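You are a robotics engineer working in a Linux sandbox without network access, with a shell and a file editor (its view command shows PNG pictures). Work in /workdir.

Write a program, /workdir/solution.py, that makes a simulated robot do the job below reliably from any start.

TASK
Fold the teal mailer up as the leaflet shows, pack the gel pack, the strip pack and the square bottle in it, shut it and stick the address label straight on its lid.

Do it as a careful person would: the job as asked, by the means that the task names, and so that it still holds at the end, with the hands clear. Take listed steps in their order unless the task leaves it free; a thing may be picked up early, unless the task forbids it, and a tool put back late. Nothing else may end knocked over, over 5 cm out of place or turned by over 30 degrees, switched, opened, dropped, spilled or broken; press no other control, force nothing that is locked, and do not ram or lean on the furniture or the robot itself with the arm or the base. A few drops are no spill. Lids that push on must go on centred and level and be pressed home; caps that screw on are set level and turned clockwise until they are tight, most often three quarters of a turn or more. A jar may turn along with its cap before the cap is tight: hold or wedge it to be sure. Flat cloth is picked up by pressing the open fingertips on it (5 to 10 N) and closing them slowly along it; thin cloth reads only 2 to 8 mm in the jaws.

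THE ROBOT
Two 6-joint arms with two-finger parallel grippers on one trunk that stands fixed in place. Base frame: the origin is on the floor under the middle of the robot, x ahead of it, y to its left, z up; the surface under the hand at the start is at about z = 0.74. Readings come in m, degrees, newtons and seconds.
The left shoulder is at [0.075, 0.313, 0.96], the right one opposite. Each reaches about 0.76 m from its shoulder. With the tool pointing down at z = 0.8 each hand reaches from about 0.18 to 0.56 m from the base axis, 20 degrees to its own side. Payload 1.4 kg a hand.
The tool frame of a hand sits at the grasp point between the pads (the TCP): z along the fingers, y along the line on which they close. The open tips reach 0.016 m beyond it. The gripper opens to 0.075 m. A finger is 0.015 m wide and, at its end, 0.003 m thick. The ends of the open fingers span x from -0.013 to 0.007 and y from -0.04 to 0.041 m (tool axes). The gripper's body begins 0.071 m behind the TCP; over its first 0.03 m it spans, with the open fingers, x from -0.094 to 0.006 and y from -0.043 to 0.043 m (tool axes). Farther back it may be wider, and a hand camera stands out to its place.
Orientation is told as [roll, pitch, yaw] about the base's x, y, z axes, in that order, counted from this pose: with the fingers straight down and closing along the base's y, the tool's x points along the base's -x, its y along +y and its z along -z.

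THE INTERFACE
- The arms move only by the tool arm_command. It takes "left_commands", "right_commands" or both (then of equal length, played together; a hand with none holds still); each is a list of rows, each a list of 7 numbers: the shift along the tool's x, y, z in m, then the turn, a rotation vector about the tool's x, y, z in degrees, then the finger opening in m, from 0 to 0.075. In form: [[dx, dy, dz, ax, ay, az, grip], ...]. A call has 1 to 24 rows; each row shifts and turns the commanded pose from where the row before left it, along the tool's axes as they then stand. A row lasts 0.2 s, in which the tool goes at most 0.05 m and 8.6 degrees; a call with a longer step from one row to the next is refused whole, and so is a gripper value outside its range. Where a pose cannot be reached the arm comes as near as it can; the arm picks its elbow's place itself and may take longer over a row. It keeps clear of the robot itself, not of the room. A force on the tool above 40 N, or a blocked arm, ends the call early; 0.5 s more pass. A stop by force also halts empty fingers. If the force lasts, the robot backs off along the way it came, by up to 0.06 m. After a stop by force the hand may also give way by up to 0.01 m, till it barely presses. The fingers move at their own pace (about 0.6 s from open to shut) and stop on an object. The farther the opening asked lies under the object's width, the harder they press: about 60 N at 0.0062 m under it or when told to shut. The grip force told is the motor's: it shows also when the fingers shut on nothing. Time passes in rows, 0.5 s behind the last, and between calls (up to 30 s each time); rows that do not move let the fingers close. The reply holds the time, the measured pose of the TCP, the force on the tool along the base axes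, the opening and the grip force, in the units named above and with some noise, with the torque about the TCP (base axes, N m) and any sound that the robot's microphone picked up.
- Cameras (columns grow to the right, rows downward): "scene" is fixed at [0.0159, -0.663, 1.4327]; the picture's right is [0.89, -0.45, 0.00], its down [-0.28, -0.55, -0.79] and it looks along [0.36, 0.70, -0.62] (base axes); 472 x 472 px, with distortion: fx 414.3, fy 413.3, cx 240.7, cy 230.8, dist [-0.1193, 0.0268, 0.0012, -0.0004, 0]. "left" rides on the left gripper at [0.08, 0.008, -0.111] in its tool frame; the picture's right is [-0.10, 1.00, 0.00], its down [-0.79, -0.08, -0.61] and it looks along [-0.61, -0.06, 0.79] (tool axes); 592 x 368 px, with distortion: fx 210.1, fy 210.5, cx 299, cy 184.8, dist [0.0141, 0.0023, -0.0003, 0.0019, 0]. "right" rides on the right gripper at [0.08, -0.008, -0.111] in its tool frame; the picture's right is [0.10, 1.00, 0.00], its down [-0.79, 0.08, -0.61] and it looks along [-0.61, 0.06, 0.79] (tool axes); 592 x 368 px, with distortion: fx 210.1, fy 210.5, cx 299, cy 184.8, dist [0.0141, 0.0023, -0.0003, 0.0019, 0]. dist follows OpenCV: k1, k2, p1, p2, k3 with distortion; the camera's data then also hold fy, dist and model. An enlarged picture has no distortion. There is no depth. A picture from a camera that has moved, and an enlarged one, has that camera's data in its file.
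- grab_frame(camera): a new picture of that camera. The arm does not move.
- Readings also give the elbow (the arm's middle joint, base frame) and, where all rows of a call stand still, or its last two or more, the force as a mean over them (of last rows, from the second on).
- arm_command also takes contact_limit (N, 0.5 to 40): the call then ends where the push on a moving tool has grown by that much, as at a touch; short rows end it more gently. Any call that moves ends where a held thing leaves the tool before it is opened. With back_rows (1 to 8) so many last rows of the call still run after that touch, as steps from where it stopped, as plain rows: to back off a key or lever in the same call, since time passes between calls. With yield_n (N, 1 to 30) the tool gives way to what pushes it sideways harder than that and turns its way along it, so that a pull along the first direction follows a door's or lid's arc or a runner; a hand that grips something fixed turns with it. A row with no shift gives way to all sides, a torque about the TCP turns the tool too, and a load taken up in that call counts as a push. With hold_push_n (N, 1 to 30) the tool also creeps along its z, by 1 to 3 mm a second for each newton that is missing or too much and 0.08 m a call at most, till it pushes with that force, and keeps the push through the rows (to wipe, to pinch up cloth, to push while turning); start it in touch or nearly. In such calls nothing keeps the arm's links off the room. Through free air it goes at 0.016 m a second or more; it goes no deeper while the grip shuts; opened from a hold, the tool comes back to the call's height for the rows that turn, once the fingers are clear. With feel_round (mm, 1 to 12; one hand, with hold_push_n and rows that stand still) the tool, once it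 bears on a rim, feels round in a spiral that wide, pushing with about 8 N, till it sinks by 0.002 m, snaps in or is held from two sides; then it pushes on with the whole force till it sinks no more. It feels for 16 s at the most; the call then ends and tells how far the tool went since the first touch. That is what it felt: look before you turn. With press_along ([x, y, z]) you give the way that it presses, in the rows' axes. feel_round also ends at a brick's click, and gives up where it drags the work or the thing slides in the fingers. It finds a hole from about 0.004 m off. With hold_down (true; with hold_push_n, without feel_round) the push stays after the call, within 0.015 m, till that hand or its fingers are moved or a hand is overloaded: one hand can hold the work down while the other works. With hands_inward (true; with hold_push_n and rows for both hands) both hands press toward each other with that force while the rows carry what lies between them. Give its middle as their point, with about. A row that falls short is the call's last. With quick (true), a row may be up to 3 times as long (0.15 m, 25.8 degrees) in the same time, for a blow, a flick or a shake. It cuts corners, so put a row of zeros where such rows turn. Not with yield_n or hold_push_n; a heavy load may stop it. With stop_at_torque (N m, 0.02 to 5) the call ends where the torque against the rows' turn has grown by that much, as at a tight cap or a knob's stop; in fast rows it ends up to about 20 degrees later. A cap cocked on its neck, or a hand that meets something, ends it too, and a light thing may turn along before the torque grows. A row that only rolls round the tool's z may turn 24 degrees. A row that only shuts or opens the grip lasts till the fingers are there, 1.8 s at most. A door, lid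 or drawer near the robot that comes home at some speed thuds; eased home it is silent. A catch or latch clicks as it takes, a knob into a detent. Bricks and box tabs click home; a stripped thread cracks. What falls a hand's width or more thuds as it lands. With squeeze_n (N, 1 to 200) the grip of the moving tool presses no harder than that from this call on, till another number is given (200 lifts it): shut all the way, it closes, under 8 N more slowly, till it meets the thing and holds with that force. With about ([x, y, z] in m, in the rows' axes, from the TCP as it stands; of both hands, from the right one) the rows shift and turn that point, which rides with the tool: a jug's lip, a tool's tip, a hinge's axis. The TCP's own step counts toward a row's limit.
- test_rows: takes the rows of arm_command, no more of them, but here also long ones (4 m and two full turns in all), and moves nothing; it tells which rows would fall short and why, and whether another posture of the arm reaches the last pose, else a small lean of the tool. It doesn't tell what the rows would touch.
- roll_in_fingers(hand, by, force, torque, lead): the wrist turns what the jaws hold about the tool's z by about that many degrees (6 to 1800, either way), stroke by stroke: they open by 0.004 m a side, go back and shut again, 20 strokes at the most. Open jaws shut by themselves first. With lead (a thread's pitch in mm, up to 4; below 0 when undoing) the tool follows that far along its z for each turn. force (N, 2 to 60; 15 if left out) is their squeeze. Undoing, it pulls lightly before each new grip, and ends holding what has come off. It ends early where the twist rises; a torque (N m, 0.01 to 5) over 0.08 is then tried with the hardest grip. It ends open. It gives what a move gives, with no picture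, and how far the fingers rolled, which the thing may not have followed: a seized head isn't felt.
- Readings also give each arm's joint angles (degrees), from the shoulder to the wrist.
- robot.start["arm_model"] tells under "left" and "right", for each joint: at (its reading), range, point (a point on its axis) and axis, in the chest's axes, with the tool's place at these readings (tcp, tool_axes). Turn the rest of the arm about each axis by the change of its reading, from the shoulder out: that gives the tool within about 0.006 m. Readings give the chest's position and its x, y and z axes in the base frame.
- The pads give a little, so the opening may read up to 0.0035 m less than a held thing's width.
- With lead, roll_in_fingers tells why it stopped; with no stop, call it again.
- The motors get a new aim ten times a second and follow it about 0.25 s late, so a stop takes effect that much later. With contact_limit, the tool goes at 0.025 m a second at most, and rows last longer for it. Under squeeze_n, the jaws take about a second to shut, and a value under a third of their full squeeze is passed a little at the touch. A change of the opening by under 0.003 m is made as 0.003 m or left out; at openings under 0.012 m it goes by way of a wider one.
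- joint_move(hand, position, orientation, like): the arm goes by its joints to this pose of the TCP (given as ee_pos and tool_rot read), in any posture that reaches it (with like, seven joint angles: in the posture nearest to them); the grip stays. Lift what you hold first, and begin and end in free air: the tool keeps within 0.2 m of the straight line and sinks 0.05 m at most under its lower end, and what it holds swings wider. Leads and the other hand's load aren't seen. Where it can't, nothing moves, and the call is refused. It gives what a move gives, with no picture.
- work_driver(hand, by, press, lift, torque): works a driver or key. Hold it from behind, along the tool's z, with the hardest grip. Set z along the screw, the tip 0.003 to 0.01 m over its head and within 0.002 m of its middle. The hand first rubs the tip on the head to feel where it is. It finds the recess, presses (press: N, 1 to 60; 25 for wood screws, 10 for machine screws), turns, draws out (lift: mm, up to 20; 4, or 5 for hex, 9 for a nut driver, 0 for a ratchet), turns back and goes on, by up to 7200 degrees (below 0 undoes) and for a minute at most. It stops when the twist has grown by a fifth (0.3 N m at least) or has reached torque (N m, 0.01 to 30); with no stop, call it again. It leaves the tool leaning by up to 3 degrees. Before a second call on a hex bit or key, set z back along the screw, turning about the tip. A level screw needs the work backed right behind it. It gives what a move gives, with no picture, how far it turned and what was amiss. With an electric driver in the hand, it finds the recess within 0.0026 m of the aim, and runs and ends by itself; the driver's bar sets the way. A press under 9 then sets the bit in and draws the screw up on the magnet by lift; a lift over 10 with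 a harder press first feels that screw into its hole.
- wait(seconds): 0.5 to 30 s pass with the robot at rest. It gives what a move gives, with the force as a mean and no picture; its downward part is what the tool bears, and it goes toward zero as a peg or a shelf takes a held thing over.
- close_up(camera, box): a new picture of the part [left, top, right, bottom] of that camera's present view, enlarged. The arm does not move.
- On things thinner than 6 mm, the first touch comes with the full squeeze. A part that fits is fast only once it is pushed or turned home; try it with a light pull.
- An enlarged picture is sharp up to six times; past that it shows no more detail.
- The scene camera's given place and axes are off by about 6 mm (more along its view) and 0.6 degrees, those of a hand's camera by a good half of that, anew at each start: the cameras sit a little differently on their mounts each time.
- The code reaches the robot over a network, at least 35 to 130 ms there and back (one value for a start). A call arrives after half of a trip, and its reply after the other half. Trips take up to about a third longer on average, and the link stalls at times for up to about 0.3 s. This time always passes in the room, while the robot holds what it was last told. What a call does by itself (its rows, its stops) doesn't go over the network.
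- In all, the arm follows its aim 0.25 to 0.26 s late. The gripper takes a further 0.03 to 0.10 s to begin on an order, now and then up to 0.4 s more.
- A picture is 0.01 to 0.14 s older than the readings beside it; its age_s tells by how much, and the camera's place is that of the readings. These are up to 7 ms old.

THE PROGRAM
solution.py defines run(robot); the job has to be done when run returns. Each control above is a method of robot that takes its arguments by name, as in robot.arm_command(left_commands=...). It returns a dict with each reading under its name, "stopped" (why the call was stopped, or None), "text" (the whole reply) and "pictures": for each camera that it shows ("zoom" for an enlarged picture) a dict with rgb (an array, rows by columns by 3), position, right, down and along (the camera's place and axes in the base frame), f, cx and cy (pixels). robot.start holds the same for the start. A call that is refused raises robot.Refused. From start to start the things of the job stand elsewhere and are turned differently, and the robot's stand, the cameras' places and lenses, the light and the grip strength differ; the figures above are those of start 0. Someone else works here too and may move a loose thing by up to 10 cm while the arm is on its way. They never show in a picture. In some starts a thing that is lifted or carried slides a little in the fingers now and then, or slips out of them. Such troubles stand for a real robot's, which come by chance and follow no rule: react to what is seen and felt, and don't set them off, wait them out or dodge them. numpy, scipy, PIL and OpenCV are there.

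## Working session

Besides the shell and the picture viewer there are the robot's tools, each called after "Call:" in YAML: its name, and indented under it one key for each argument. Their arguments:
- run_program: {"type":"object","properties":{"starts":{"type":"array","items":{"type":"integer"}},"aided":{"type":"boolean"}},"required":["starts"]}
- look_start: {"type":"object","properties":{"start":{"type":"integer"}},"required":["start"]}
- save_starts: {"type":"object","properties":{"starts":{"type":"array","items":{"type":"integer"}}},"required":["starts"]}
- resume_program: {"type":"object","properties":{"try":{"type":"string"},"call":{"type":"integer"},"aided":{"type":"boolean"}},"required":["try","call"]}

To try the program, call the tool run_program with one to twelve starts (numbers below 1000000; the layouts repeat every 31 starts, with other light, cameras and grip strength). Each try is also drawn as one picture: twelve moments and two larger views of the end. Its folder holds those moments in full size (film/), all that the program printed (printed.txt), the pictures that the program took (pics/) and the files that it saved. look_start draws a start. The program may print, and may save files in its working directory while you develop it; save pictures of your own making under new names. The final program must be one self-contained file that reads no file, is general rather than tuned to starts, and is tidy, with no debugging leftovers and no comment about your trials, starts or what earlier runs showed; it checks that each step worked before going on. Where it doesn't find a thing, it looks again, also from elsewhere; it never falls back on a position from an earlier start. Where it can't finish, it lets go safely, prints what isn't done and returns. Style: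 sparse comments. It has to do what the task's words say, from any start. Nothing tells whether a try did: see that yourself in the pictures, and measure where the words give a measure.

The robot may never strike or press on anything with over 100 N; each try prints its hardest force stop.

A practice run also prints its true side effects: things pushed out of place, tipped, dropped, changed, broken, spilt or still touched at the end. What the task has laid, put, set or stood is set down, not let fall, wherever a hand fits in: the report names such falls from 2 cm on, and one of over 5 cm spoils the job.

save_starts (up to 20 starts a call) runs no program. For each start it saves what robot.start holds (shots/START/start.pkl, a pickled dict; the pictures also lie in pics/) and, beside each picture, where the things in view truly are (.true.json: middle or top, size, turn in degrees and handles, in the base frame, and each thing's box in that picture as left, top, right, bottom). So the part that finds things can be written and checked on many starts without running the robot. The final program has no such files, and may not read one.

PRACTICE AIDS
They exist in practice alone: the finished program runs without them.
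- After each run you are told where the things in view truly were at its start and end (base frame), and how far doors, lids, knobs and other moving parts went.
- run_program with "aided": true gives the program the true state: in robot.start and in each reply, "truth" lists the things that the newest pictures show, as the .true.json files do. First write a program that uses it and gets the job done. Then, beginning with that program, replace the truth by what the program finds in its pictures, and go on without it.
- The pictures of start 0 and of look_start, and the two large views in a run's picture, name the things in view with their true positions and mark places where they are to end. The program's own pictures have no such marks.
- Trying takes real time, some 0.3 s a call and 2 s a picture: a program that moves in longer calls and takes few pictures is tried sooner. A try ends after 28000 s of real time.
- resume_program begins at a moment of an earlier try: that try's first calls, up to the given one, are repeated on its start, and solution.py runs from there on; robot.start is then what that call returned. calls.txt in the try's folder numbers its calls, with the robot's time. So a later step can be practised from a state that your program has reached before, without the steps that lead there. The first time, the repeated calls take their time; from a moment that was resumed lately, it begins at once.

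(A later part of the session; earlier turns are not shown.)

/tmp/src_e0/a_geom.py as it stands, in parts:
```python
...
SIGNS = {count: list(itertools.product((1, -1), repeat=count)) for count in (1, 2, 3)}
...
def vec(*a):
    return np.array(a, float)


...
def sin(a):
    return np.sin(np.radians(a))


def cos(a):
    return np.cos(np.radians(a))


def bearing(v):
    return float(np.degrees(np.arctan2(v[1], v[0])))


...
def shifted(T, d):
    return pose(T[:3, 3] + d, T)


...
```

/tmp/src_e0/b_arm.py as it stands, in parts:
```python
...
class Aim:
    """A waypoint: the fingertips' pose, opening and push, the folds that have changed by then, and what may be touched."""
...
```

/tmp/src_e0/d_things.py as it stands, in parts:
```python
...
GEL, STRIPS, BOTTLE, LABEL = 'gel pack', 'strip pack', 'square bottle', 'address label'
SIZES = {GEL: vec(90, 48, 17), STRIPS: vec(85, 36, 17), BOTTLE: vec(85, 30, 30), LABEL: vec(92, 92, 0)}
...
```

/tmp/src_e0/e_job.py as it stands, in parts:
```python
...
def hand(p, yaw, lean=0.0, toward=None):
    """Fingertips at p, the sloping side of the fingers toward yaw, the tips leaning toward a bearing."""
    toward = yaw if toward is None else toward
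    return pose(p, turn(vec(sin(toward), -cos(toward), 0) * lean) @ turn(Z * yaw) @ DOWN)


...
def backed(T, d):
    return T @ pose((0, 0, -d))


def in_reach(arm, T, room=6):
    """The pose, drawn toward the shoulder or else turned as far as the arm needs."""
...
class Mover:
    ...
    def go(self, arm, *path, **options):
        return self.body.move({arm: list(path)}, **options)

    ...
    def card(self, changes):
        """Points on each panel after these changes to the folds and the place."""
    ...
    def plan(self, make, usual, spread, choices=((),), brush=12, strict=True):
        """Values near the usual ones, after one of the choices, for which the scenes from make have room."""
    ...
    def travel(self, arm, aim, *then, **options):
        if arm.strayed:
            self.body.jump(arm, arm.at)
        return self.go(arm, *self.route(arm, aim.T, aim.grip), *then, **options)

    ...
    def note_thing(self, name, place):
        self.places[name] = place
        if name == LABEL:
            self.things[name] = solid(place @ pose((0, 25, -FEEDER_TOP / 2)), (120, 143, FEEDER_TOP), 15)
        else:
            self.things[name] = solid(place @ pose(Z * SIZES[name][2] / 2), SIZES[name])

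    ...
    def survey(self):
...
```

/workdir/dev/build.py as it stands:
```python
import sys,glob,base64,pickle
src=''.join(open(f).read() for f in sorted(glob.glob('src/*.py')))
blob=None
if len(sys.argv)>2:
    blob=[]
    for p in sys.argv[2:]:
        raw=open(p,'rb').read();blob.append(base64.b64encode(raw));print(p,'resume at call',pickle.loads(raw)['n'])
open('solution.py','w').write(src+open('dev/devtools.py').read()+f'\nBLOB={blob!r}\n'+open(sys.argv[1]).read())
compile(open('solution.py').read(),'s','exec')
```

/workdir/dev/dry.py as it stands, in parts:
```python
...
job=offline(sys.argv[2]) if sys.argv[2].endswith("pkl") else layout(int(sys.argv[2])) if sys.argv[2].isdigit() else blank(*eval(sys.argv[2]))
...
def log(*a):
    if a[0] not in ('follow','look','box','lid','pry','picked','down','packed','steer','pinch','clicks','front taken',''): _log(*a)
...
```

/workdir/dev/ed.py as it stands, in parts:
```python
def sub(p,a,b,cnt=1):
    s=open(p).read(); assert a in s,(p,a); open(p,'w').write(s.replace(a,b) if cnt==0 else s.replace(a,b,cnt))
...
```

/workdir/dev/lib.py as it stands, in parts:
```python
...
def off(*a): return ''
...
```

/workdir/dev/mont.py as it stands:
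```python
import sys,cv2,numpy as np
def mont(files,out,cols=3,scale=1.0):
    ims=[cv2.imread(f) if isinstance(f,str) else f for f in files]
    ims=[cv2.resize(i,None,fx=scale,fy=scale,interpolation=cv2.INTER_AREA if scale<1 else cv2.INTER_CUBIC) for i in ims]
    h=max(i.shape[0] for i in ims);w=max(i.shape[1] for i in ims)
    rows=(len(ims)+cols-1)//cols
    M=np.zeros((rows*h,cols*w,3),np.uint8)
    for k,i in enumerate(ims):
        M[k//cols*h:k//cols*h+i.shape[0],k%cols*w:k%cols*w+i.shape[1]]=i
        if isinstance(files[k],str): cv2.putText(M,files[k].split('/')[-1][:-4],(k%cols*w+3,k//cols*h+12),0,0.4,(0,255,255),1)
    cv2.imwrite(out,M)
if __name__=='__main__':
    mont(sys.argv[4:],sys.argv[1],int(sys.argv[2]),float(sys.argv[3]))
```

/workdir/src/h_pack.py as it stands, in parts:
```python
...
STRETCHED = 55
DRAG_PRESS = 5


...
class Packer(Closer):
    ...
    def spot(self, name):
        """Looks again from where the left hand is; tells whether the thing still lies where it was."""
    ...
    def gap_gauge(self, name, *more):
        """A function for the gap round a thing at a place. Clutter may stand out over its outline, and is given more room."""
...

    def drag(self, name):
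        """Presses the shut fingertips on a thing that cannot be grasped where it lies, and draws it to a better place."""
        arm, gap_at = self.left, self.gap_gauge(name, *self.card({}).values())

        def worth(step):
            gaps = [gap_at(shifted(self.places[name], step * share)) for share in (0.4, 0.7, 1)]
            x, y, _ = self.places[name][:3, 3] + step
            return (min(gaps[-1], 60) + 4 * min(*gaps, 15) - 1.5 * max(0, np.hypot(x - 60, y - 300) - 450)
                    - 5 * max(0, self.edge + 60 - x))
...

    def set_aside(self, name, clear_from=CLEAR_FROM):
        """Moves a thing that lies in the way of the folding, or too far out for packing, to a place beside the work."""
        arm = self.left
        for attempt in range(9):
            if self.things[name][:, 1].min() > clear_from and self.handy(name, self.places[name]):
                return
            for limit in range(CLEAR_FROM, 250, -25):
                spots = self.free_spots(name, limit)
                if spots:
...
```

View /workdir/runs/155_start1041/film.png

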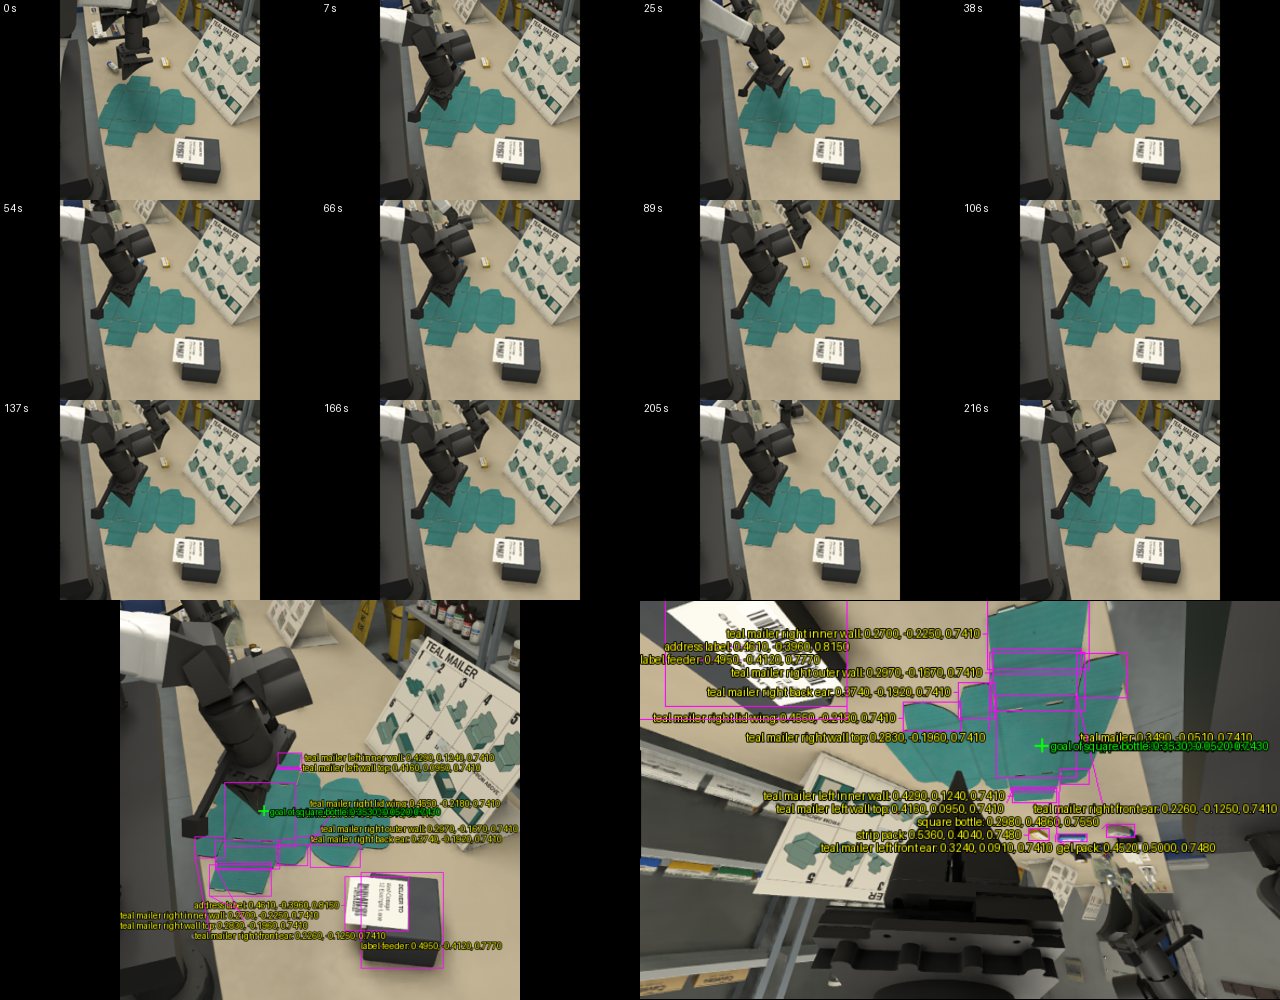

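```bash
cd /workdir && cat > /tmp/ed3.py <<'EOF'
exec(open('/workdir/dev/ed.py').read())
P='/workdir/src/h_pack.py'
s=open(P).read()
a=s.index('    def drag('); b=s.index('    def set_aside(')
s=s[:a]+'''    def way_out(self, name):
        """The direction in which a drag brings a thing into reach and clear of what lies round it."""
        gap_at = self.gap_gauge(name, *self.card({}).values())

        def worth(way):
            gaps = [gap_at(shifted(self.places[name], way * DRAG * share)) for share in (0.4, 0.7, 1)]
            x, y, _ = self.places[name][:3, 3] + way * DRAG
            return (min(gaps[-1], 60) + 4 * min(*gaps, 15) - 1.5 * max(0, np.hypot(x - 60, y - 300) - 450)
                    - 5 * max(0, self.edge + 60 - x))

        return max((vec(cos(a), sin(a), 0) for a in range(0, 360, 15)), key=worth)

    def draw(self, name, press):
        """Draws a thing along with the shut fingertips pressed on it or, with no press, behind it; tells whether it came."""
        arm, way, size = self.left, self.way_out(name), SIZES[name]

        def drawing(side, beyond, yaw, lean):
            place = self.places[name]
            rim = 0 if press else min(size[:2] / 2 / (abs(way @ place[:3, :2]) + 1e-6))
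            out = bearing(place[:3, 3] - (60, 300, 0))
            over = hand(place[:3, 3] - way * (rim + beyond) + Z * (size[2] + 15), out + side * yaw, lean, out)
            T = shifted(over, -Z * (12 if press else size[2] + 8))
            drawn = shifted(T, way * (DRAG if press else DRAG + beyond - 15))
            aims = [Aim(in_reach(arm, shifted(backed(over, 50), Z * 5)), 0), Aim(over, 0),
                    Aim(T, 0, -Z * press, touch=[name] * bool(press)), Aim(drawn, 0, (0.4 * way - Z) * press, touch=[name])]
            return [{arm: aim} for aim in aims + [Aim(shifted(drawn, Z * up), 0, touch=[name]) for up in (0, 45)]]

        try:
            stance = self.plan(drawing, (12, 20, 25) if press else (30, 30, 30), (22 if press else 12, 65, 32), SIGNS[1])
        except NoRoom:
            return False
        self.travel(arm, drawing(*stance)[0][arm], rest=1)
        if not self.spot(name):
            return True
        start, (over, down, *onward) = self.places[name], [scene[arm] for scene in drawing(*stance)[1:]]
        log('drag', name, press, way * DRAG, off(name, self.places[name]))
        self.go(arm, over, down.T, down, *onward, speed=60)
        self.go(arm, in_reach(arm, backed(arm.goal, 30)), rest=1)
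        self.note_thing(name, shifted(start, way * DRAG))
        self.spot(name)
        log('dragged', (self.places[name] - start)[:2, 3], off(name, self.places[name]))
        return (self.places[name] - start)[:3, 3] @ way > 15

    def drag(self, name):
        """Shifts a thing that cannot be grasped where it lies."""
        return self.draw(name, DRAG_PRESS) or self.draw(name, 0)

'''+s[b:]
open(P,'w').write(s)
sub(P,'''DRAG_PRESS = 5
''','''DRAG, DRAG_PRESS = 60, 5
''')
EOF
python3 /tmp/ed3.py; cat > exp/e84.py <<'EOF'
def experiment(job):
    job.survey()
    for n in (STRIPS, BOTTLE, GEL):
        for press in (5, 0) if n != STRIPS else (5, 5, 0):
            log('RESULT', n, press, job.draw(n, press))
EOF
export OMP_NUM_THREADS=1 OPENBLAS_NUM_THREADS=1
echo 5 12 14 15 16 18 23 30 | tr ' ' '\n' | xargs -P2 -I{} sh -c "python3 dev/dry.py exp/e84.py {} > /tmp/dry_{}.txt 2>&1"; for k in 5 12 14 15 16 18 23 30; do echo "== $k $(grep -h 'Failure\|Error' /tmp/dry_$k.txt | tail -1)"; grep -h "^plan drawing" /tmp/dry_$k.txt | cut -c1-170 | grep -v " 0.0 $"; grep -c True /tmp/dry_$k.txt; done
```

```text
== 5 
7
== 12 
plan drawing [-1. 26. 50. 40.] [  6.  30. 353.  23.   4.  50.] 0.06 
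7
== 14 
plan drawing [ 1. 33. 56. -2.] [  9.  51. 281.  50.   2.  50.] 0.6 3l.finger:gel pack=2 4l.finger:gel pack=2
7
== 15 
7
== 16 
7
== 18 
7
== 23 
7
== 30 
plan drawing [ 1. 22. 61. 38.] [  6.  31. 391.  27.   3.  50.] 0.12 
7
```

```bash
cd /workdir && python3 dev/build.py exp/e84.py
```

```text
(no output)
```

Call:
run_program:
  starts: [1041,1015,1004,1037,1022,1028]
  aided: true

```text
start 1041: the program ran to its end; ended at 108 s after 65 calls; force stops 0; side effects: none; picture: runs/156_start1041/film.png
truly, at the start (base frame, m): teal mailer middle [0.349, -0.051, 0.741], turned -115.0 degrees; gel pack middle [0.443, 0.295, 0.748], turned 134.0 degrees; teal mailer inside top [0.353, -0.052, 0.743], turned -115.0 degrees; strip pack middle [0.594, 0.23, 0.748], turned -99.0 degrees; square bottle middle [0.316, 0.258, 0.755], turned 109.0 degrees; address label middle [0.461, -0.396, 0.815], turned -115.0 degrees; teal mailer right outer wall middle [0.297, -0.167, 0.741], turned to -0.0 degrees (shut 90.0, open 0.0); teal mailer right front ear middle [0.226, -0.125, 0.741], turned to -0.0 degrees (shut 90.0, open 0.0); teal mailer right wall top middle [0.283, -0.196, 0.741], turned to 0.0 degrees (shut 90.0, open 0.0); teal mailer front wall middle [0.274, -0.016, 0.741], turned to 0.0 degrees (shut 90.0, open 0.0); teal mailer right back ear middle [0.374, -0.192, 0.741], turned to 0.0 degrees (shut 90.0, open 0.0); teal mailer back wall middle [0.425, -0.085, 0.741], turned to -0.0 degrees (shut 90.0, open 0.0); teal mailer right inner wall middle [0.27, -0.225, 0.741], turned to 0.0 degrees (shut 90.0, open 0.0); teal mailer right lid wing middle [0.455, -0.218, 0.741], turned to 0.0 degrees (shut 90.0, open 0.0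); teal mailer lid middle [0.499, -0.119, 0.741], turned to -0.0 degrees (shut 90.0, open 0.0); teal mailer left outer wall middle [0.402, 0.065, 0.741], turned to -0.0 degrees (shut 90.0, open 0.0)
truly, at the end (base frame, m): teal mailer middle [0.349, -0.051, 0.741], turned -115.0 degrees; gel pack middle [0.497, 0.385, 0.748], turned 126.0 degrees; teal mailer inside top [0.353, -0.052, 0.743], turned -115.0 degrees; strip pack middle [0.515, 0.201, 0.748], turned -87.0 degrees; square bottle middle [0.299, 0.365, 0.755], turned 108.0 degrees; address label middle [0.461, -0.396, 0.815], turned -115.0 degrees; teal mailer right inner wall middle [0.27, -0.225, 0.741], turned to 0.0 degrees (shut 90.0, open 0.0); teal mailer right wall top middle [0.283, -0.196, 0.741], turned to 0.0 degrees (shut 90.0, open 0.0); teal mailer right back ear middle [0.374, -0.192, 0.741], turned to 0.0 degrees (shut 90.0, open 0.0); teal mailer right outer wall middle [0.297, -0.167, 0.741], turned to -0.0 degrees (shut 90.0, open 0.0); teal mailer left inner wall middle [0.429, 0.124, 0.741], turned to 0.0 degrees (shut 90.0, open 0.0); teal mailer right lid wing middle [0.455, -0.218, 0.741], turned to 0.0 degrees (shut 90.0, open 0.0); teal mailer right front ear middle [0.226, -0.125, 0.741], turned to -0.0 degrees (shut 90.0, open 0.0); teal mailer left wall top middle [0.416, 0.095, 0.741], turned to 0.0 degrees (shut 90.0, open 0.0); label feeder middle [0.495, -0.412, 0.777], turned -115.0 degrees; teal mailer left front ear middle [0.324, 0.091, 0.741], turned to -0.0 degrees (shut 90.0, open 0.0)
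truly, parts that move: teal mailer right outer wall turns from 90 (shut) to 0 (open) degrees: -0 at the start, -0 to -0 on the way, -0 at the end; teal mailer right front ear turns from 90 (shut) to 0 (open) degrees: -0 at the start, -0 to -0 on the way, -0 at the end; teal mailer right wall top turns from 90 (shut) to 0 (open) degrees: 0 at the start, 0 to 0 on the way, 0 at the end; teal mailer front wall turns from 90 (shut) to 0 (open) degrees: 0 at the start, 0 to 0 on the way, 0 at the end; teal mailer right back ear turns from 90 (shut) to 0 (open) degrees: 0 at the start, 0 to 0 on the way, 0 at the end; teal mailer back wall turns from 90 (shut) to 0 (open) degrees: -0 at the start, -0 to -0 on the way, -0 at the end; teal mailer right inner wall turns from 90 (shut) to 0 (open) degrees: 0 at the start, 0 to 0 on the way, 0 at the end; teal mailer right lid wing turns from 90 (shut) to 0 (open) degrees: 0 at the start, 0 to 0 on the way, 0 at the end

start 1015: the program ran to its end; ended at 105 s after 66 calls; force stops 0; side effects: none; picture: runs/156_start1015/film.png
truly, at the start (base frame, m): teal mailer middle [0.45, 0.081, 0.742], turned -142.0 degrees; gel pack middle [0.385, 0.301, 0.748], turned -141.0 degrees; teal mailer inside top [0.452, 0.078, 0.743], turned -142.0 degrees; strip pack middle [0.634, 0.337, 0.748], turned 88.0 degrees; square bottle middle [0.435, 0.442, 0.755], turned -30.0 degrees; address label middle [0.586, -0.255, 0.815], turned -94.0 degrees; teal mailer right inner wall middle [0.298, -0.035, 0.742], turned to -0.0 degrees (shut 90.0, open 0.0); teal mailer right wall top middle [0.323, -0.016, 0.742], turned to -0.0 degrees (shut 90.0, open 0.0); teal mailer right outer wall middle [0.349, 0.004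, 0.742], turned to -0.0 degrees (shut 90.0, open 0.0); teal mailer right front ear middle [0.306, 0.074, 0.742], turned to -0.0 degrees (shut 90.0, open 0.0); teal mailer right back ear middle [0.405, -0.056, 0.742], turned to -0.0 degrees (shut 90.0, open 0.0); teal mailer right lid wing middle [0.465, -0.115, 0.742], turned to -0.0 degrees (shut 90.0, open 0.0); teal mailer front wall middle [0.4, 0.147, 0.742], turned to -0.0 degrees (shut 90.0, open 0.0); teal mailer back wall middle [0.501, 0.015, 0.742], turned to -0.0 degrees (shut 90.0, open 0.0); manifold lid middle [0.343, 0.774, 0.765], turned -90.0 degrees; teal mailer lid middle [0.55, -0.049, 0.742], turned to 0.0 degrees (shut 90.0, open 0.0)
truly, at the end (base frame, m): teal mailer middle [0.45, 0.081, 0.742], turned -142.0 degrees; gel pack middle [0.331, 0.363, 0.748], turned -144.0 degrees; teal mailer inside top [0.452, 0.078, 0.743], turned -142.0 degrees; strip pack middle [0.469, 0.307, 0.748], turned 95.0 degrees; square bottle middle [0.412, 0.528, 0.755], turned -35.0 degrees; address label middle [0.586, -0.255, 0.815], turned -94.0 degrees; teal mailer front wall middle [0.4, 0.147, 0.742], turned to -0.0 degrees (shut 90.0, open 0.0); teal mailer left front ear middle [0.494, 0.218, 0.742], turned to -0.0 degrees (shut 90.0, open 0.0); teal mailer right front ear middle [0.306, 0.074, 0.742], turned to -0.0 degrees (shut 90.0, open 0.0); teal mailer left outer wall middle [0.551, 0.159, 0.742], turned to -0.0 degrees (shut 90.0, open 0.0); teal mailer left wall top middle [0.577, 0.179, 0.742], turned to -0.0 degrees (shut 90.0, open 0.0); teal mailer left inner wall middle [0.602, 0.198, 0.742], turned to -0.0 degrees (shut 90.0, open 0.0); teal mailer right lid wing middle [0.465, -0.115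, 0.742], turned to -0.0 degrees (shut 90.0, open 0.0); teal mailer right outer wall middle [0.349, 0.004, 0.742], turned to -0.0 degrees (shut 90.0, open 0.0); teal mailer right inner wall middle [0.298, -0.035, 0.742], turned to -0.0 degrees (shut 90.0, open 0.0); teal mailer right back ear middle [0.405, -0.056, 0.742], turned to -0.0 degrees (shut 90.0, open 0.0)
truly, parts that move: teal mailer right inner wall turns from 90 (shut) to 0 (open) degrees: -0 at the start, -0 to -0 on the way, -0 at the end; teal mailer right wall top turns from 90 (shut) to 0 (open) degrees: -0 at the start, -0 to -0 on the way, -0 at the end; teal mailer right outer wall turns from 90 (shut) to 0 (open) degrees: -0 at the start, -0 to -0 on the way, -0 at the end; teal mailer right front ear turns from 90 (shut) to 0 (open) degrees: -0 at the start, -0 to -0 on the way, -0 at the end; teal mailer right back ear turns from 90 (shut) to 0 (open) degrees: -0 at the start, -0 to -0 on the way, -0 at the end; teal mailer right lid wing turns from 90 (shut) to 0 (open) degrees: -0 at the start, -0 to -0 on the way, -0 at the end; teal mailer front wall turns from 90 (shut) to 0 (open) degrees: -0 at the start, -0 to -0 on the way, -0 at the end; teal mailer back wall turns from 90 (shut) to 0 (open) degrees: -0 at the start, -0 to -0 on the way, -0 at the end

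start 1004: the program ran to its end; ended at 112 s after 66 calls; force stops 0; side effects: none; picture: runs/156_start1004/film.png
truly, at the start (base frame, m): teal mailer middle [0.48, -0.122, 0.741], turned -117.0 degrees; gel pack middle [0.746, 0.212, 0.748], turned -104.0 degrees; teal mailer inside top [0.484, -0.124, 0.743], turned -117.0 degrees; strip pack middle [0.541, 0.177, 0.748], turned -111.0 degrees; square bottle middle [0.542, 0.329, 0.755], turned -148.0 degrees; address label middle [0.474, -0.426, 0.815], turned -120.0 degrees; label feeder middle [0.506, -0.444, 0.777], turned -120.0 degrees; teal mailer right inner wall middle [0.394, -0.294, 0.741], turned to 0.0 degrees (shut 90.0, open 0.0); manifold lid middle [0.443, 0.674, 0.765], turned -90.0 degrees; teal mailer right wall top middle [0.409, -0.265, 0.741], turned to 0.0 degrees (shut 90.0, open 0.0); teal mailer right outer wall middle [0.423, -0.236, 0.741], turned to -0.0 degrees (shut 90.0, open 0.0); teal mailer right back ear middle [0.5, -0.265, 0.741], turned to 0.0 degrees (shut 90.0, open 0.0); teal mailer right front ear middle [0.354, -0.192, 0.741], turned to -0.0 degrees (shut 90.0, open 0.0); teal mailer right lid wing middle [0.579, -0.293, 0.741], turned to 0.0 degrees (shut 90.0, open 0.0); stopcock holder middle [0.55, 0.69, 0.748], turned -90.0 degrees
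truly, at the end (base frame, m): teal mailer middle [0.48, -0.122, 0.741], turned -117.0 degrees; gel pack middle [0.615, 0.217, 0.748], turned -104.0 degrees; teal mailer inside top [0.484, -0.124, 0.743], turned -117.0 degrees; strip pack middle [0.428, 0.163, 0.748], turned -101.0 degrees; square bottle middle [0.488, 0.417, 0.755], turned -155.0 degrees; address label middle [0.474, -0.426, 0.815], turned -120.0 degrees; teal mailer left inner wall middle [0.566, 0.049, 0.741], turned to 0.0 degrees (shut 90.0, open 0.0); teal mailer left wall top middle [0.552, 0.021, 0.741], turned to 0.0 degrees (shut 90.0, open 0.0); teal mailer right inner wall middle [0.394, -0.294, 0.741], turned to 0.0 degrees (shut 90.0, open 0.0); teal mailer right wall top middle [0.409, -0.265, 0.741], turned to 0.0 degrees (shut 90.0, open 0.0); teal mailer right front ear middle [0.354, -0.192, 0.741], turned to -0.0 degrees (shut 90.0, open 0.0); teal mailer left outer wall middle [0.537, -0.008, 0.741], turned to -0.0 degrees (shut 90.0, open 0.0); teal mailer right outer wall middle [0.423, -0.236, 0.741], turned to -0.0 degrees (shut 90.0, open 0.0); teal mailer left front ear middle [0.46, 0.02, 0.741], turned to -0.0 degrees (shut 90.0, open 0.0); teal mailer left back ear middle [0.606, -0.053, 0.741], turned to 0.0 degrees (shut 90.0, open 0.0); teal mailer right back ear middle [0.5, -0.265, 0.741], turned to 0.0 degrees (shut 90.0, open 0.0)
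truly, parts that move: teal mailer right inner wall turns from 90 (shut) to 0 (open) degrees: 0 at the start, 0 to 0 on the way, 0 at the end; teal mailer right wall top turns from 90 (shut) to 0 (open) degrees: 0 at the start, 0 to 0 on the way, 0 at the end; teal mailer right outer wall turns from 90 (shut) to 0 (open) degrees: -0 at the start, -0 to -0 on the way, -0 at the end; teal mailer right back ear turns from 90 (shut) to 0 (open) degrees: 0 at the start, 0 to 0 on the way, 0 at the end; teal mailer right front ear turns from 90 (shut) to 0 (open) degrees: -0 at the start, -0 to -0 on the way, -0 at the end; teal mailer right lid wing turns from 90 (shut) to 0 (open) degrees: 0 at the start, 0 to 0 on the way, 0 at the end; teal mailer front wall turns from 90 (shut) to 0 (open) degrees: 0 at the start, 0 to 0 on the way, 0 at the end; teal mailer back wall turns from 90 (shut) to 0 (open) degrees: -0 at the start, -0 to -0 on the way, -0 at the end

start 1037: the program ran to its end; ended at 138 s after 85 calls; force stops 0; side effects: none; picture: runs/156_start1037/film.png
truly, at the start (base frame, m): teal mailer middle [0.434, -0.061, 0.741], turned -91.0 degrees; gel pack middle [0.461, 0.218, 0.748], turned -11.0 degrees; teal mailer inside top [0.438, -0.061, 0.743], turned -91.0 degrees; strip pack middle [0.7, 0.185, 0.748], turned -162.0 degrees; square bottle middle [0.573, 0.184, 0.755], turned 133.0 degrees; address label middle [0.658, -0.382, 0.815], turned -76.0 degrees; teal mailer front wall middle [0.351, -0.059, 0.741], turned to -0.0 degrees (shut 90.0, open 0.0); teal mailer right front ear middle [0.35, -0.178, 0.741], turned to -0.0 degrees (shut 90.0, open 0.0); teal mailer left inner wall middle [0.437, 0.131, 0.741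], turned to 0.0 degrees (shut 90.0, open 0.0); teal mailer left wall top middle [0.437, 0.099, 0.741], turned to 0.0 degrees (shut 90.0, open 0.0); teal mailer left front ear middle [0.354, 0.06, 0.741], turned to -0.0 degrees (shut 90.0, open 0.0); teal mailer left outer wall middle [0.436, 0.067, 0.741], turned to -0.0 degrees (shut 90.0, open 0.0); teal mailer right outer wall middle [0.431, -0.188, 0.741], turned to -0.0 degrees (shut 90.0, open 0.0); teal mailer right wall top middle [0.431, -0.22, 0.741], turned to 0.0 degrees (shut 90.0, open 0.0); teal mailer right inner wall middle [0.43, -0.252, 0.741], turned to 0.0 degrees (shut 90.0, open 0.0); teal mailer left back ear middle [0.518, 0.057, 0.741], turned to 0.0 degrees (shut 90.0, open 0.0)
truly, at the end (base frame, m): teal mailer middle [0.434, -0.061, 0.741], turned -91.0 degrees; gel pack middle [0.395, 0.247, 0.748], turned -5.0 degrees; teal mailer inside top [0.438, -0.061, 0.743], turned -91.0 degrees; strip pack middle [0.609, 0.289, 0.748], turned -166.0 degrees; square bottle middle [0.537, 0.23, 0.755], turned 131.0 degrees; address label middle [0.658, -0.382, 0.815], turned -76.0 degrees; teal mailer right front ear middle [0.35, -0.178, 0.741], turned to -0.0 degrees (shut 90.0, open 0.0); teal mailer right inner wall middle [0.43, -0.252, 0.741], turned to 0.0 degrees (shut 90.0, open 0.0); teal mailer right wall top middle [0.431, -0.22, 0.741], turned to 0.0 degrees (shut 90.0, open 0.0); teal mailer right outer wall middle [0.431, -0.188, 0.741], turned to -0.0 degrees (shut 90.0, open 0.0); teal mailer left inner wall middle [0.437, 0.131, 0.741], turned to 0.0 degrees (shut 90.0, open 0.0); teal mailer right back ear middle [0.513, -0.181, 0.741], turned to 0.0 degrees (shut 90.0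, open 0.0); teal mailer front wall middle [0.351, -0.059, 0.741], turned to -0.0 degrees (shut 90.0, open 0.0); teal mailer left wall top middle [0.437, 0.099, 0.741], turned to 0.0 degrees (shut 90.0, open 0.0); teal mailer left front ear middle [0.354, 0.06, 0.741], turned to -0.0 degrees (shut 90.0, open 0.0); teal mailer left outer wall middle [0.436, 0.067, 0.741], turned to -0.0 degrees (shut 90.0, open 0.0)
truly, parts that move: teal mailer front wall turns from 90 (shut) to 0 (open) degrees: -0 at the start, -0 to -0 on the way, -0 at the end; teal mailer right front ear turns from 90 (shut) to 0 (open) degrees: -0 at the start, -0 to -0 on the way, -0 at the end; teal mailer left inner wall turns from 90 (shut) to 0 (open) degrees: 0 at the start, 0 to 0 on the way, 0 at the end; teal mailer left wall top turns from 90 (shut) to 0 (open) degrees: 0 at the start, 0 to 0 on the way, 0 at the end; teal mailer left front ear turns from 90 (shut) to 0 (open) degrees: -0 at the start, -0 to -0 on the way, -0 at the end; teal mailer left outer wall turns from 90 (shut) to 0 (open) degrees: -0 at the start, -0 to -0 on the way, -0 at the end; teal mailer right outer wall turns from 90 (shut) to 0 (open) degrees: -0 at the start, -0 to -0 on the way, -0 at the end; teal mailer right wall top turns from 90 (shut) to 0 (open) degrees: 0 at the start, 0 to 0 on the way, 0 at the end

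start 1022: the program ran to its end; ended at 120 s after 68 calls; force stops 0; side effects: none; picture: runs/156_start1022/film.png
truly, at the start (base frame, m): teal mailer middle [0.457, 0.144, 0.741], turned -93.0 degrees; gel pack middle [0.734, 0.261, 0.748], turned 111.0 degrees; teal mailer inside top [0.461, 0.144, 0.743], turned -93.0 degrees; strip pack middle [0.564, 0.393, 0.748], turned 165.0 degrees; square bottle middle [0.43, 0.452, 0.755], turned -5.0 degrees; address label middle [0.48, -0.3, 0.815], turned -75.0 degrees; teal mailer right front ear middle [0.369, 0.03, 0.741], turned to -0.0 degrees (shut 90.0, open 0.0); teal mailer left front ear middle [0.382, 0.267, 0.741], turned to -0.0 degrees (shut 90.0, open 0.0); teal mailer front wall middle [0.375, 0.148, 0.741], turned to -0.0 degrees (shut 90.0, open 0.0); teal mailer right wall top middle [0.449, -0.016, 0.741], turned to 0.0 degrees (shut 90.0, open 0.0); teal mailer right outer wall middle [0.451, 0.017, 0.741], turned to -0.0 degrees (shut 90.0, open 0.0); teal mailer right inner wall middle [0.447, -0.047, 0.741], turned to 0.0 degrees (shut 90.0, open 0.0); teal mailer left outer wall middle [0.464, 0.271, 0.741], turned to -0.0 degrees (shut 90.0, open 0.0); teal mailer left wall top middle [0.466, 0.304, 0.741], turned to 0.0 degrees (shut 90.0, open 0.0); teal mailer left inner wall middle [0.468, 0.335, 0.741], turned to 0.0 degrees (shut 90.0, open 0.0); teal mailer left back ear middle [0.545, 0.258, 0.741], turned to 0.0 degrees (shut 90.0, open 0.0)
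truly, at the end (base frame, m): teal mailer middle [0.457, 0.141, 0.741], turned -92.0 degrees; gel pack middle [0.695, 0.313, 0.748], turned 114.0 degrees; teal mailer inside top [0.461, 0.14, 0.743], turned -92.0 degrees; strip pack middle [0.492, 0.384, 0.748], turned 165.0 degrees; square bottle middle [0.438, 0.554, 0.755], turned 18.0 degrees; address label middle [0.48, -0.3, 0.815], turned -75.0 degrees; teal mailer left lid wing middle [0.626, 0.242, 0.742], turned to 0.0 degrees (shut 90.0, open 0.0); teal mailer left back ear middle [0.543, 0.256, 0.742], turned to 0.0 degrees (shut 90.0, open 0.0); teal mailer tuck flap middle [0.699, 0.13, 0.742], turned to 0.0 degrees (shut 90.0, open 0.0); teal mailer lid middle [0.621, 0.134, 0.742], turned to 0.0 degrees (shut 90.0, open 0.0); teal mailer left wall top middle [0.463, 0.3, 0.742], turned to -0.0 degrees (shut 90.0, open 0.0); teal mailer left inner wall middle [0.465, 0.332, 0.742], turned to -0.0 degrees (shut 90.0, open 0.0); teal mailer back wall middle [0.54, 0.137, 0.741], turned to -0.0 degrees (shut 90.0, open 0.0); teal mailer left outer wall middle [0.462, 0.268, 0.742], turned to 0.0 degrees (shut 90.0, open 0.0); teal mailer right lid wing middle [0.617, 0.025, 0.742], turned to 0.0 degrees (shut 90.0, open 0.0); label feeder middle [0.516, -0.29, 0.777], turned -75.0 degrees
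truly, parts that move: teal mailer right front ear turns from 90 (shut) to 0 (open) degrees: -0 at the start, -0 to -0 on the way, -0 at the end; teal mailer left front ear turns from 90 (shut) to 0 (open) degrees: -0 at the start, -0 to -0 on the way, 0 at the end; teal mailer front wall turns from 90 (shut) to 0 (open) degrees: -0 at the start, -0 to -0 on the way, 0 at the end; teal mailer right wall top turns from 90 (shut) to 0 (open) degrees: 0 at the start, 0 to 0 on the way, 0 at the end; teal mailer right outer wall turns from 90 (shut) to 0 (open) degrees: -0 at the start, -0 to -0 on the way, -0 at the end; teal mailer right inner wall turns from 90 (shut) to 0 (open) degrees: 0 at the start, 0 to 0 on the way, -0 at the end; teal mailer left outer wall turns from 90 (shut) to 0 (open) degrees: -0 at the start, -0 to -0 on the way, 0 at the end; teal mailer left wall top turns from 90 (shut) to 0 (open) degrees: 0 at the start, 0 to 0 on the way, -0 at the end

start 1028: the program ran to its end; ended at 107 s after 65 calls; force stops 0; side effects: none; picture: runs/156_start1028/film.png
truly, at the start (base frame, m): teal mailer middle [0.388, -0.03, 0.741], turned -84.0 degrees; gel pack middle [0.594, 0.108, 0.751], turned 61.0 degrees; teal mailer inside top [0.392, -0.03, 0.743], turned -84.0 degrees; strip pack middle [0.484, 0.29, 0.748], turned 140.0 degrees; square bottle middle [0.401, 0.182, 0.758], turned -91.0 degrees; address label middle [0.555, -0.413, 0.815], turned -98.0 degrees; teal mailer left inner wall middle [0.367, 0.16, 0.741], turned to -0.0 degrees (shut 90.0, open 0.0); teal mailer left wall top middle [0.371, 0.129, 0.741], turned to -0.0 degrees (shut 90.0, open 0.0); teal mailer left outer wall middle [0.374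, 0.097, 0.741], turned to -0.0 degrees (shut 90.0, open 0.0); teal mailer left front ear middle [0.294, 0.079, 0.741], turned to -0.0 degrees (shut 90.0, open 0.0); teal mailer left back ear middle [0.456, 0.097, 0.742], turned to 0.0 degrees (shut 90.0, open 0.0); teal mailer front wall middle [0.306, -0.039, 0.741], turned to 0.0 degrees (shut 90.0, open 0.0); teal mailer right front ear middle [0.319, -0.157, 0.742], turned to -0.0 degrees (shut 90.0, open 0.0); teal mailer left lid wing middle [0.54, 0.095, 0.741], turned to -0.0 degrees (shut 90.0, open 0.0); teal mailer right outer wall middle [0.402, -0.157, 0.742], turned to -0.0 degrees (shut 90.0, open 0.0); teal mailer right wall top middle [0.405, -0.189, 0.742], turned to -0.0 degrees (shut 90.0, open 0.0)
truly, at the end (base frame, m): teal mailer middle [0.393, -0.01, 0.742], turned -89.0 degrees; gel pack middle [0.508, 0.155, 0.75], turned 47.0 degrees; teal mailer inside top [0.397, -0.01, 0.743], turned -89.0 degrees; strip pack middle [0.511, 0.425, 0.748], turned 143.0 degrees; square bottle middle [0.49, 0.22, 0.755], turned -101.0 degrees; address label middle [0.555, -0.413, 0.815], turned -98.0 degrees; teal mailer left back ear middle [0.472, 0.11, 0.741], turned to -0.0 degrees (shut 90.0, open 0.0); teal mailer left lid wing middle [0.556, 0.101, 0.742], turned to -0.0 degrees (shut 90.0, open 0.0); teal mailer left wall top middle [0.39, 0.15, 0.742], turned to -0.1 degrees (shut 90.0, open 0.0); teal mailer left outer wall middle [0.391, 0.117, 0.742], turned to 0.0 degrees (shut 90.0, open 0.0); teal mailer left inner wall middle [0.39, 0.182, 0.742], turned to 0.1 degrees (shut 90.0, open 0.0); teal mailer lid middle [0.557, -0.008, 0.742], turned to 0.0 degrees (shut 90.0, open 0.0);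 teal mailer back wall middle [0.476, -0.009, 0.742], turned to 0.0 degrees (shut 90.0, open 0.0); teal mailer tuck flap middle [0.635, -0.006, 0.742], turned to 0.0 degrees (shut 90.0, open 0.0); teal mailer left front ear middle [0.309, 0.107, 0.742], turned to 0.0 degrees (shut 90.0, open 0.0); teal mailer right inner wall middle [0.396, -0.202, 0.742], turned to -0.0 degrees (shut 90.0, open 0.0)
truly, parts that move: teal mailer left inner wall turns from 90 (shut) to 0 (open) degrees: -0 at the start, -0 to 0.1 on the way, 0.1 at the end; teal mailer left wall top turns from 90 (shut) to 0 (open) degrees: -0 at the start, -0.1 to -0 on the way, -0.1 at the end; teal mailer left outer wall turns from 90 (shut) to 0 (open) degrees: -0 at the start, -0 to -0 on the way, 0 at the end; teal mailer left front ear turns from 90 (shut) to 0 (open) degrees: -0 at the start, -0 to -0 on the way, 0 at the end; teal mailer left back ear turns from 90 (shut) to 0 (open) degrees: 0 at the start, 0 to 0 on the way, -0 at the end; teal mailer front wall turns from 90 (shut) to 0 (open) degrees: 0 at the start, 0 to 0 on the way, -0 at the end; teal mailer right front ear turns from 90 (shut) to 0 (open) degrees: -0 at the start, -0 to -0 on the way, -0 at the end; teal mailer left lid wing turns from 90 (shut) to 0 (open) degrees: -0 at the start, -0 to -0 on the way, -0 at the end
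```

```bash
cd /workdir; d=$(ls -d runs/*_start1028 | tail -1 | cut -d_ -f1); for s in 1041 1015 1004 1037 1022 1028; do echo "== $s"; grep -h "\] drag\|Fail\|Error\|missed\|!" ${d}_start$s/log.txt | cut -c1-130; done
```

```text
== 1041
[32] drag strip pack 5 [-52. -30.   0.] at [582.3 228.    0. ] off [-11.7  -2. ] -1.0
[35] dragged [-50.8 -30.2] at [531.6 197.7   0. ] off [-10.4  -1.3] 0.0
[37] drag strip pack 5 [-60.   0.   0.] at [530.4 197.9   0. ] off [-11.6  -1.1] -2.0
[40] dragged [-57.    0.2] at [473.4 198.1   0. ] off [-9.6 -0.9] -1.4
[42] drag strip pack 0 [42.4 42.4  0. ] at [472.2 195.7   0. ] off [-10.8  -3.3] -1.4
[45] dragged [31.8  4.3] at [504. 200.   0.] off [-11.  -1.] -1.0
[47] drag square bottle 5 [-15.5  58.    0. ] at [306.8 257.9   0. ] off [-9.2 -0.1] -1.4
[50] dragged [-17.7  46.5] at [289.1 304.4   0. ] off [-8.9  2.4] 0.0
[52] drag square bottle 0 [ 0. 60.  0.] at [288.4 307.9   0. ] off [-9.6  5.9] 0.0
[55] dragged [ 0.5 62.5] at [288.9 370.4   0. ] off [-10.1   5.4] -2.4
[57] drag gel pack 5 [15.5 58.   0. ] at [429.8 294.4   0. ] off [-13.2  -0.6] 0.0
[60] dragged [21.2 61.6] at [451. 356.   0.] off [-11.  -1.] -2.0
[62] drag gel pack 0 [42.4 42.4  0. ] at [450.2 356.8   0. ] off [-11.8  -0.2] -2.0
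[65] dragged [34.5 27.6] at [484.7 384.4   0. ] off [-12.3  -0.6] -1.6
== 1015
[33] drag strip pack 5 [-58.   15.5   0. ] at [630. 354.   0.] off [-4. 17.] 1.6
[36] dragged [-56.  12.] at [574. 366.   0.] off [-4. 16.] 1.0
[38] drag strip pack 5 [-58.  -15.5   0. ] at [574.  366.4   0. ] off [-4.  16.4] 0.6
[41] dragged [-55.  -16.4] at [519. 350.   0.] off [-3. 14.] 1.0
[43] drag strip pack 0 [-52. -30.   0.] at [518.6 350.    0. ] off [-3.4 14. ] 1.0
[46] dragged [-52.6 -30. ] at [466. 320.   0.] off [-3. 13.] 1.0
[48] drag square bottle 5 [15.5 58.   0. ] at [430.8 454.2   0. ] off [-4.2 12.2] -0.4
[51] dragged [18.2 55.5] at [449.  509.7   0. ] off [-6.  13.7] 0.6
[53] drag square bottle 0 [-52.  30.   0.] at [452.2 511.5   0. ] off [-2.8 15.5] -5.0
[56] dragged [-43.6  31.4] at [408.6 542.9   0. ] off [-3.4 14.9] -6.6
[58] drag gel pack 5 [-52.  30.   0.] at [383.2 310.2   0. ] off [-1.8  9.2] -0.6
[61] dragged [-53.8  29.4] at [329.4 339.6   0. ] off [-2.6  9.6] 0.0
[63] drag gel pack 0 [15.5 58.   0. ] at [331.8 338.6   0. ] off [-0.2  8.6] 1.0
[66] dragged [-4.4 33.8] at [327.4 372.3   0. ] off [-3.6  9.3] 1.0
== 1004
[32] drag strip pack 5 [-60.   0.   0.] at [541.6 183.6   0. ] off [0.6 6.6] -0.6
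[35] dragged [-57.    0.7] at [484.5 184.3   0. ] off [2.5 5.3] -0.2
[37] drag strip pack 5 [-52.  30.   0.] at [483.7 182.5   0. ] off [1.7 3.5] -0.4
[40] dragged [-52.7  31.2] at [430.9 213.7   0. ] off [2.9 6.7] -1.0
[42] drag strip pack 0 [-15.5 -58.    0. ] at [429.2 217.1   0. ] off [ 1.2 10.1] 0.0
[45] dragged [  0.8 -47.1] at [430. 170.   0.] off [2. 7.] -1.0
[47] drag square bottle 5 [-42.4  42.4   0. ] at [540.7 338.2   0. ] off [-1.3  9.2] -1.0
[50] dragged [-38.9  38.1] at [501.8 376.3   0. ] off [-2.2 10.3] -1.4
[52] drag square bottle 0 [-15.5  58.    0. ] at [503.6 372.5   0. ] off [-0.4  6.5] 0.0
[55] dragged [-16.9  53.2] at [486.8 425.6   0. ] off [-1.2  8.6] 0.0
[57] drag gel pack 5 [-60.   0.   0.] at [738.8 218.9   0. ] off [-7.2  6.9] -0.4
[60] dragged [-56.2   2. ] at [682.5 221.    0. ] off [-2.5  9. ] 0.0
[63] drag gel pack 0 [-60.   0.   0.] at [680.  222.3   0. ] off [-5.  10.3] -1.6
[66] dragged [-67.4   0.9] at [612.6 223.3   0. ] off [-2.4  6.3] -1.0
== 1037
[33] drag strip pack 5 [-42.4  42.4   0. ] at [688.8 180.5   0. ] off [-11.2  -4.5] 0.0
[36] dragged [-19.7  37.6] at [669.2 218.1   0. ] off [-8.8 -3.9] -1.0
[39] drag strip pack 5 [-42.4  42.4   0. ] at [668.1 217.3   0. ] off [-9.9 -4.7] -1.0
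[42] dragged [-42.2  40.7] at [626. 258.   0.] off [-8. -1.] -2.0
[45] drag strip pack 0 [-52.  30.   0.] at [626.5 253.8   0. ] off [-7.5 -5.2] -1.0
[48] dragged [-22.7  34. ] at [603.8 287.7   0. ] off [-5.2 -1.3] -1.0
[50] drag square bottle 5 [-52.  30.   0.] at [567.6 181.4   0. ] off [-5.4 -2.6] 1.0
[53] missed square bottle 0.69
[60] missed square bottle 0.81
[66] dragged [-51.1  31.1] at [516.6 212.5   0. ] off [-10.4   6.5] 6.0
[68] drag square bottle 0 [ 0. 60.  0.] at [520.3 201.    0. ] off [-6.7 -5. ] -0.6
[71] dragged [11.1 26.8] at [531.4 227.8   0. ] off [-5.6 -2.2] -2.4
[73] drag gel pack 5 [-52.  30.   0.] at [442. 222.   0.] off [-5.  1.] -0.0
[76] dragged [-68.  28.] at [374. 250.   0.] off [-21.   3.] -0.4
[78] missed gel pack 0.94
== 1022
[32] drag strip pack 5 [-60.   0.   0.] at [553.7 408.7   0. ] off [-10.3  15.7] 1.0
[35] dragged [-56.7  -2.6] at [497.  406.2   0. ] off [-8.  14.2] 1.4
[37] drag strip pack 5 [-60.   0.   0.] at [495.2 403.5   0. ] off [-9.8 11.5] 1.0
[40] dragged [-60.7  -0.5] at [434.5 403.    0. ] off [-11.5  13. ] -1.0
[42] drag strip pack 0 [60.  0.  0.] at [434.1 402.4   0. ] off [-11.9  12.4] 1.0
[45] dragged [47.3 -6.3] at [481.4 396.1   0. ] off [-10.6  12.1] 1.0
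[47] drag square bottle 5 [30. 52.  0.] at [421.7 464.7   0. ] off [-8.3 12.7] 3.0
[50] dragged [29.9 55.3] at [451.6 520.    0. ] off [-8.4 14. ] 2.0
[52] drag square bottle 0 [-30.  52.   0.] at [454.1 521.7   0. ] off [-5.9 15.7] -1.6
[55] dragged [-25.8  48. ] at [428.3 569.6   0. ] off [-9.7 15.6] 2.0
[59] drag gel pack 5 [-42.4  42.4   0. ] at [727.8 278.1   0. ] off [-6.2 17.1] 1.0
[62] dragged [-31.   47.1] at [696.8 325.1   0. ] off [-5.2 18.1] 1.2
[65] drag gel pack 0 [-42.4  42.4   0. ] at [697.7 323.8   0. ] off [-4.3 16.8] 2.0
[68] dragged [-5.9  9. ] at [691.9 332.8   0. ] off [-3.1 19.8] 0.0
== 1028
[32] drag strip pack 5 [30. 52.  0.] at [474. 286.   0.] off [-10.  -4.] 4.0
[35] dragged [34.8 57. ] at [508.8 343.    0. ] off [-7.2 -2. ] -1.0
[37] drag strip pack 5 [-15.5  58.    0. ] at [507.6 341.3   0. ] off [-8.4 -3.7] -1.0
[40] dragged [-13.7  58.1] at [493.9 399.4   0. ] off [-7.1 -1.6] -0.0
[42] drag strip pack 0 [-15.5  58.    0. ] at [495.6 394.7   0. ] off [-5.4 -6.3] -3.0
[45] dragged [ 7.6 28.8] at [503.3 423.5   0. ] off [-7.7 -1.5] -0.0
[47] drag square bottle 5 [52. 30.  0.] at [397.  177.9   0. ] off [-4.  -4.1] -1.0
[50] dragged [46.6 23.4] at [443.6 201.4   0. ] off [-3.4 -3.6] 2.0
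[52] drag square bottle 0 [52. 30.  0.] at [444.4 200.1   0. ] off [-2.6 -4.9] 2.0
[55] dragged [58.5  5.6] at [502.8 205.7   0. ] off [ 4.8 -6.3] -19.0
[57] drag gel pack 5 [-58.   15.5   0. ] at [603.  103.7   0. ] off [-7.  -4.3] -1.6
[60] dragged [-53.8  14.9] at [549.2 118.6   0. ] off [-5.8 -5.4] -3.6
[62] drag gel pack 0 [-52.  30.   0.] at [549.2 117.7   0. ] off [-5.8 -6.3] -2.0
[65] dragged [-47.7  34.5] at [501.5 152.2   0. ] off [-6.5 -2.8] 3.8
```

```bash
cd /workdir && sed -n '/\[50\]/,$p' runs/156_start1037/log.txt | cut -c1-150 | grep -v "^\[..\] plan"; ls runs/156_start1037/pics | grep png | tail -22 | tr '\n' ' '; grep -n grab runs/156_start1037/calls.txt | tail -22 | cut -d: -f2 | cut -d' ' -f1 | tr '\n' ' '
```

```text
[50] find square bottle 0.98 at [567.6 181.4   0. ] off [-5.4 -2.6] 1.0
[50] drag square bottle 5 [-52.  30.   0.] at [567.6 181.4   0. ] off [-5.4 -2.6] 1.0
[53] missed square bottle 0.69
[60] missed square bottle 0.81
[66] find square bottle 0.72 at [516.6 212.5   0. ] off [-10.4   6.5] 6.0
[66] dragged [-51.1  31.1] at [516.6 212.5   0. ] off [-10.4   6.5] 6.0
[66] RESULT square bottle 5 True
[68] find square bottle 0.57 at [520.3 201.    0. ] off [-6.7 -5. ] -0.6
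[68] drag square bottle 0 [ 0. 60.  0.] at [520.3 201.    0. ] off [-6.7 -5. ] -0.6
[71] find square bottle 0.97 at [531.4 227.8   0. ] off [-5.6 -2.2] -2.4
[71] dragged [11.1 26.8] at [531.4 227.8   0. ] off [-5.6 -2.2] -2.4
[71] RESULT square bottle 0 True
[73] find gel pack 0.99 at [442. 222.   0.] off [-5.  1.] 0.0
[73] drag gel pack 5 [-52.  30.   0.] at [442. 222.   0.] off [-5.  1.] -0.0
[76] find gel pack 0.97 at [374. 250.   0.] off [-21.   3.] -0.4
[76] dragged [-68.  28.] at [374. 250.   0.] off [-21.   3.] -0.4
[76] RESULT gel pack 5 True
[78] missed gel pack 0.94
[85] find gel pack 0.97 at [382. 252.   0.] off [-13.   5.] -1.0
[85] RESULT gel pack 0 True
[85] real 147.4 cpu 20.13
040_left.png 044_left.png 048_left.png 052_left.png 056_left.png 060_left.png 062_left.png 066_left.png 070_left.png 072_left.png 074_left.png 077_left.png 079_left.png 081_left.png 084_left.png 088_left.png 090_left.png 094_left.png 096_left.png 100_left.png 102_left.png 104_left.png 33 36 39 42 45 48 50 53 56 58 60 62 64 66 68 71 73 76 78 81 83 85 
```

```bash
cd /workdir && rm -f pics/m.png; P=runs/156_start1037/pics; python3 dev/mont.py pics/m.png 2 1.2 $P/066_left.png $P/070_left.png $P/094_left.png $P/096_left.png
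```

```text
(no output)
```

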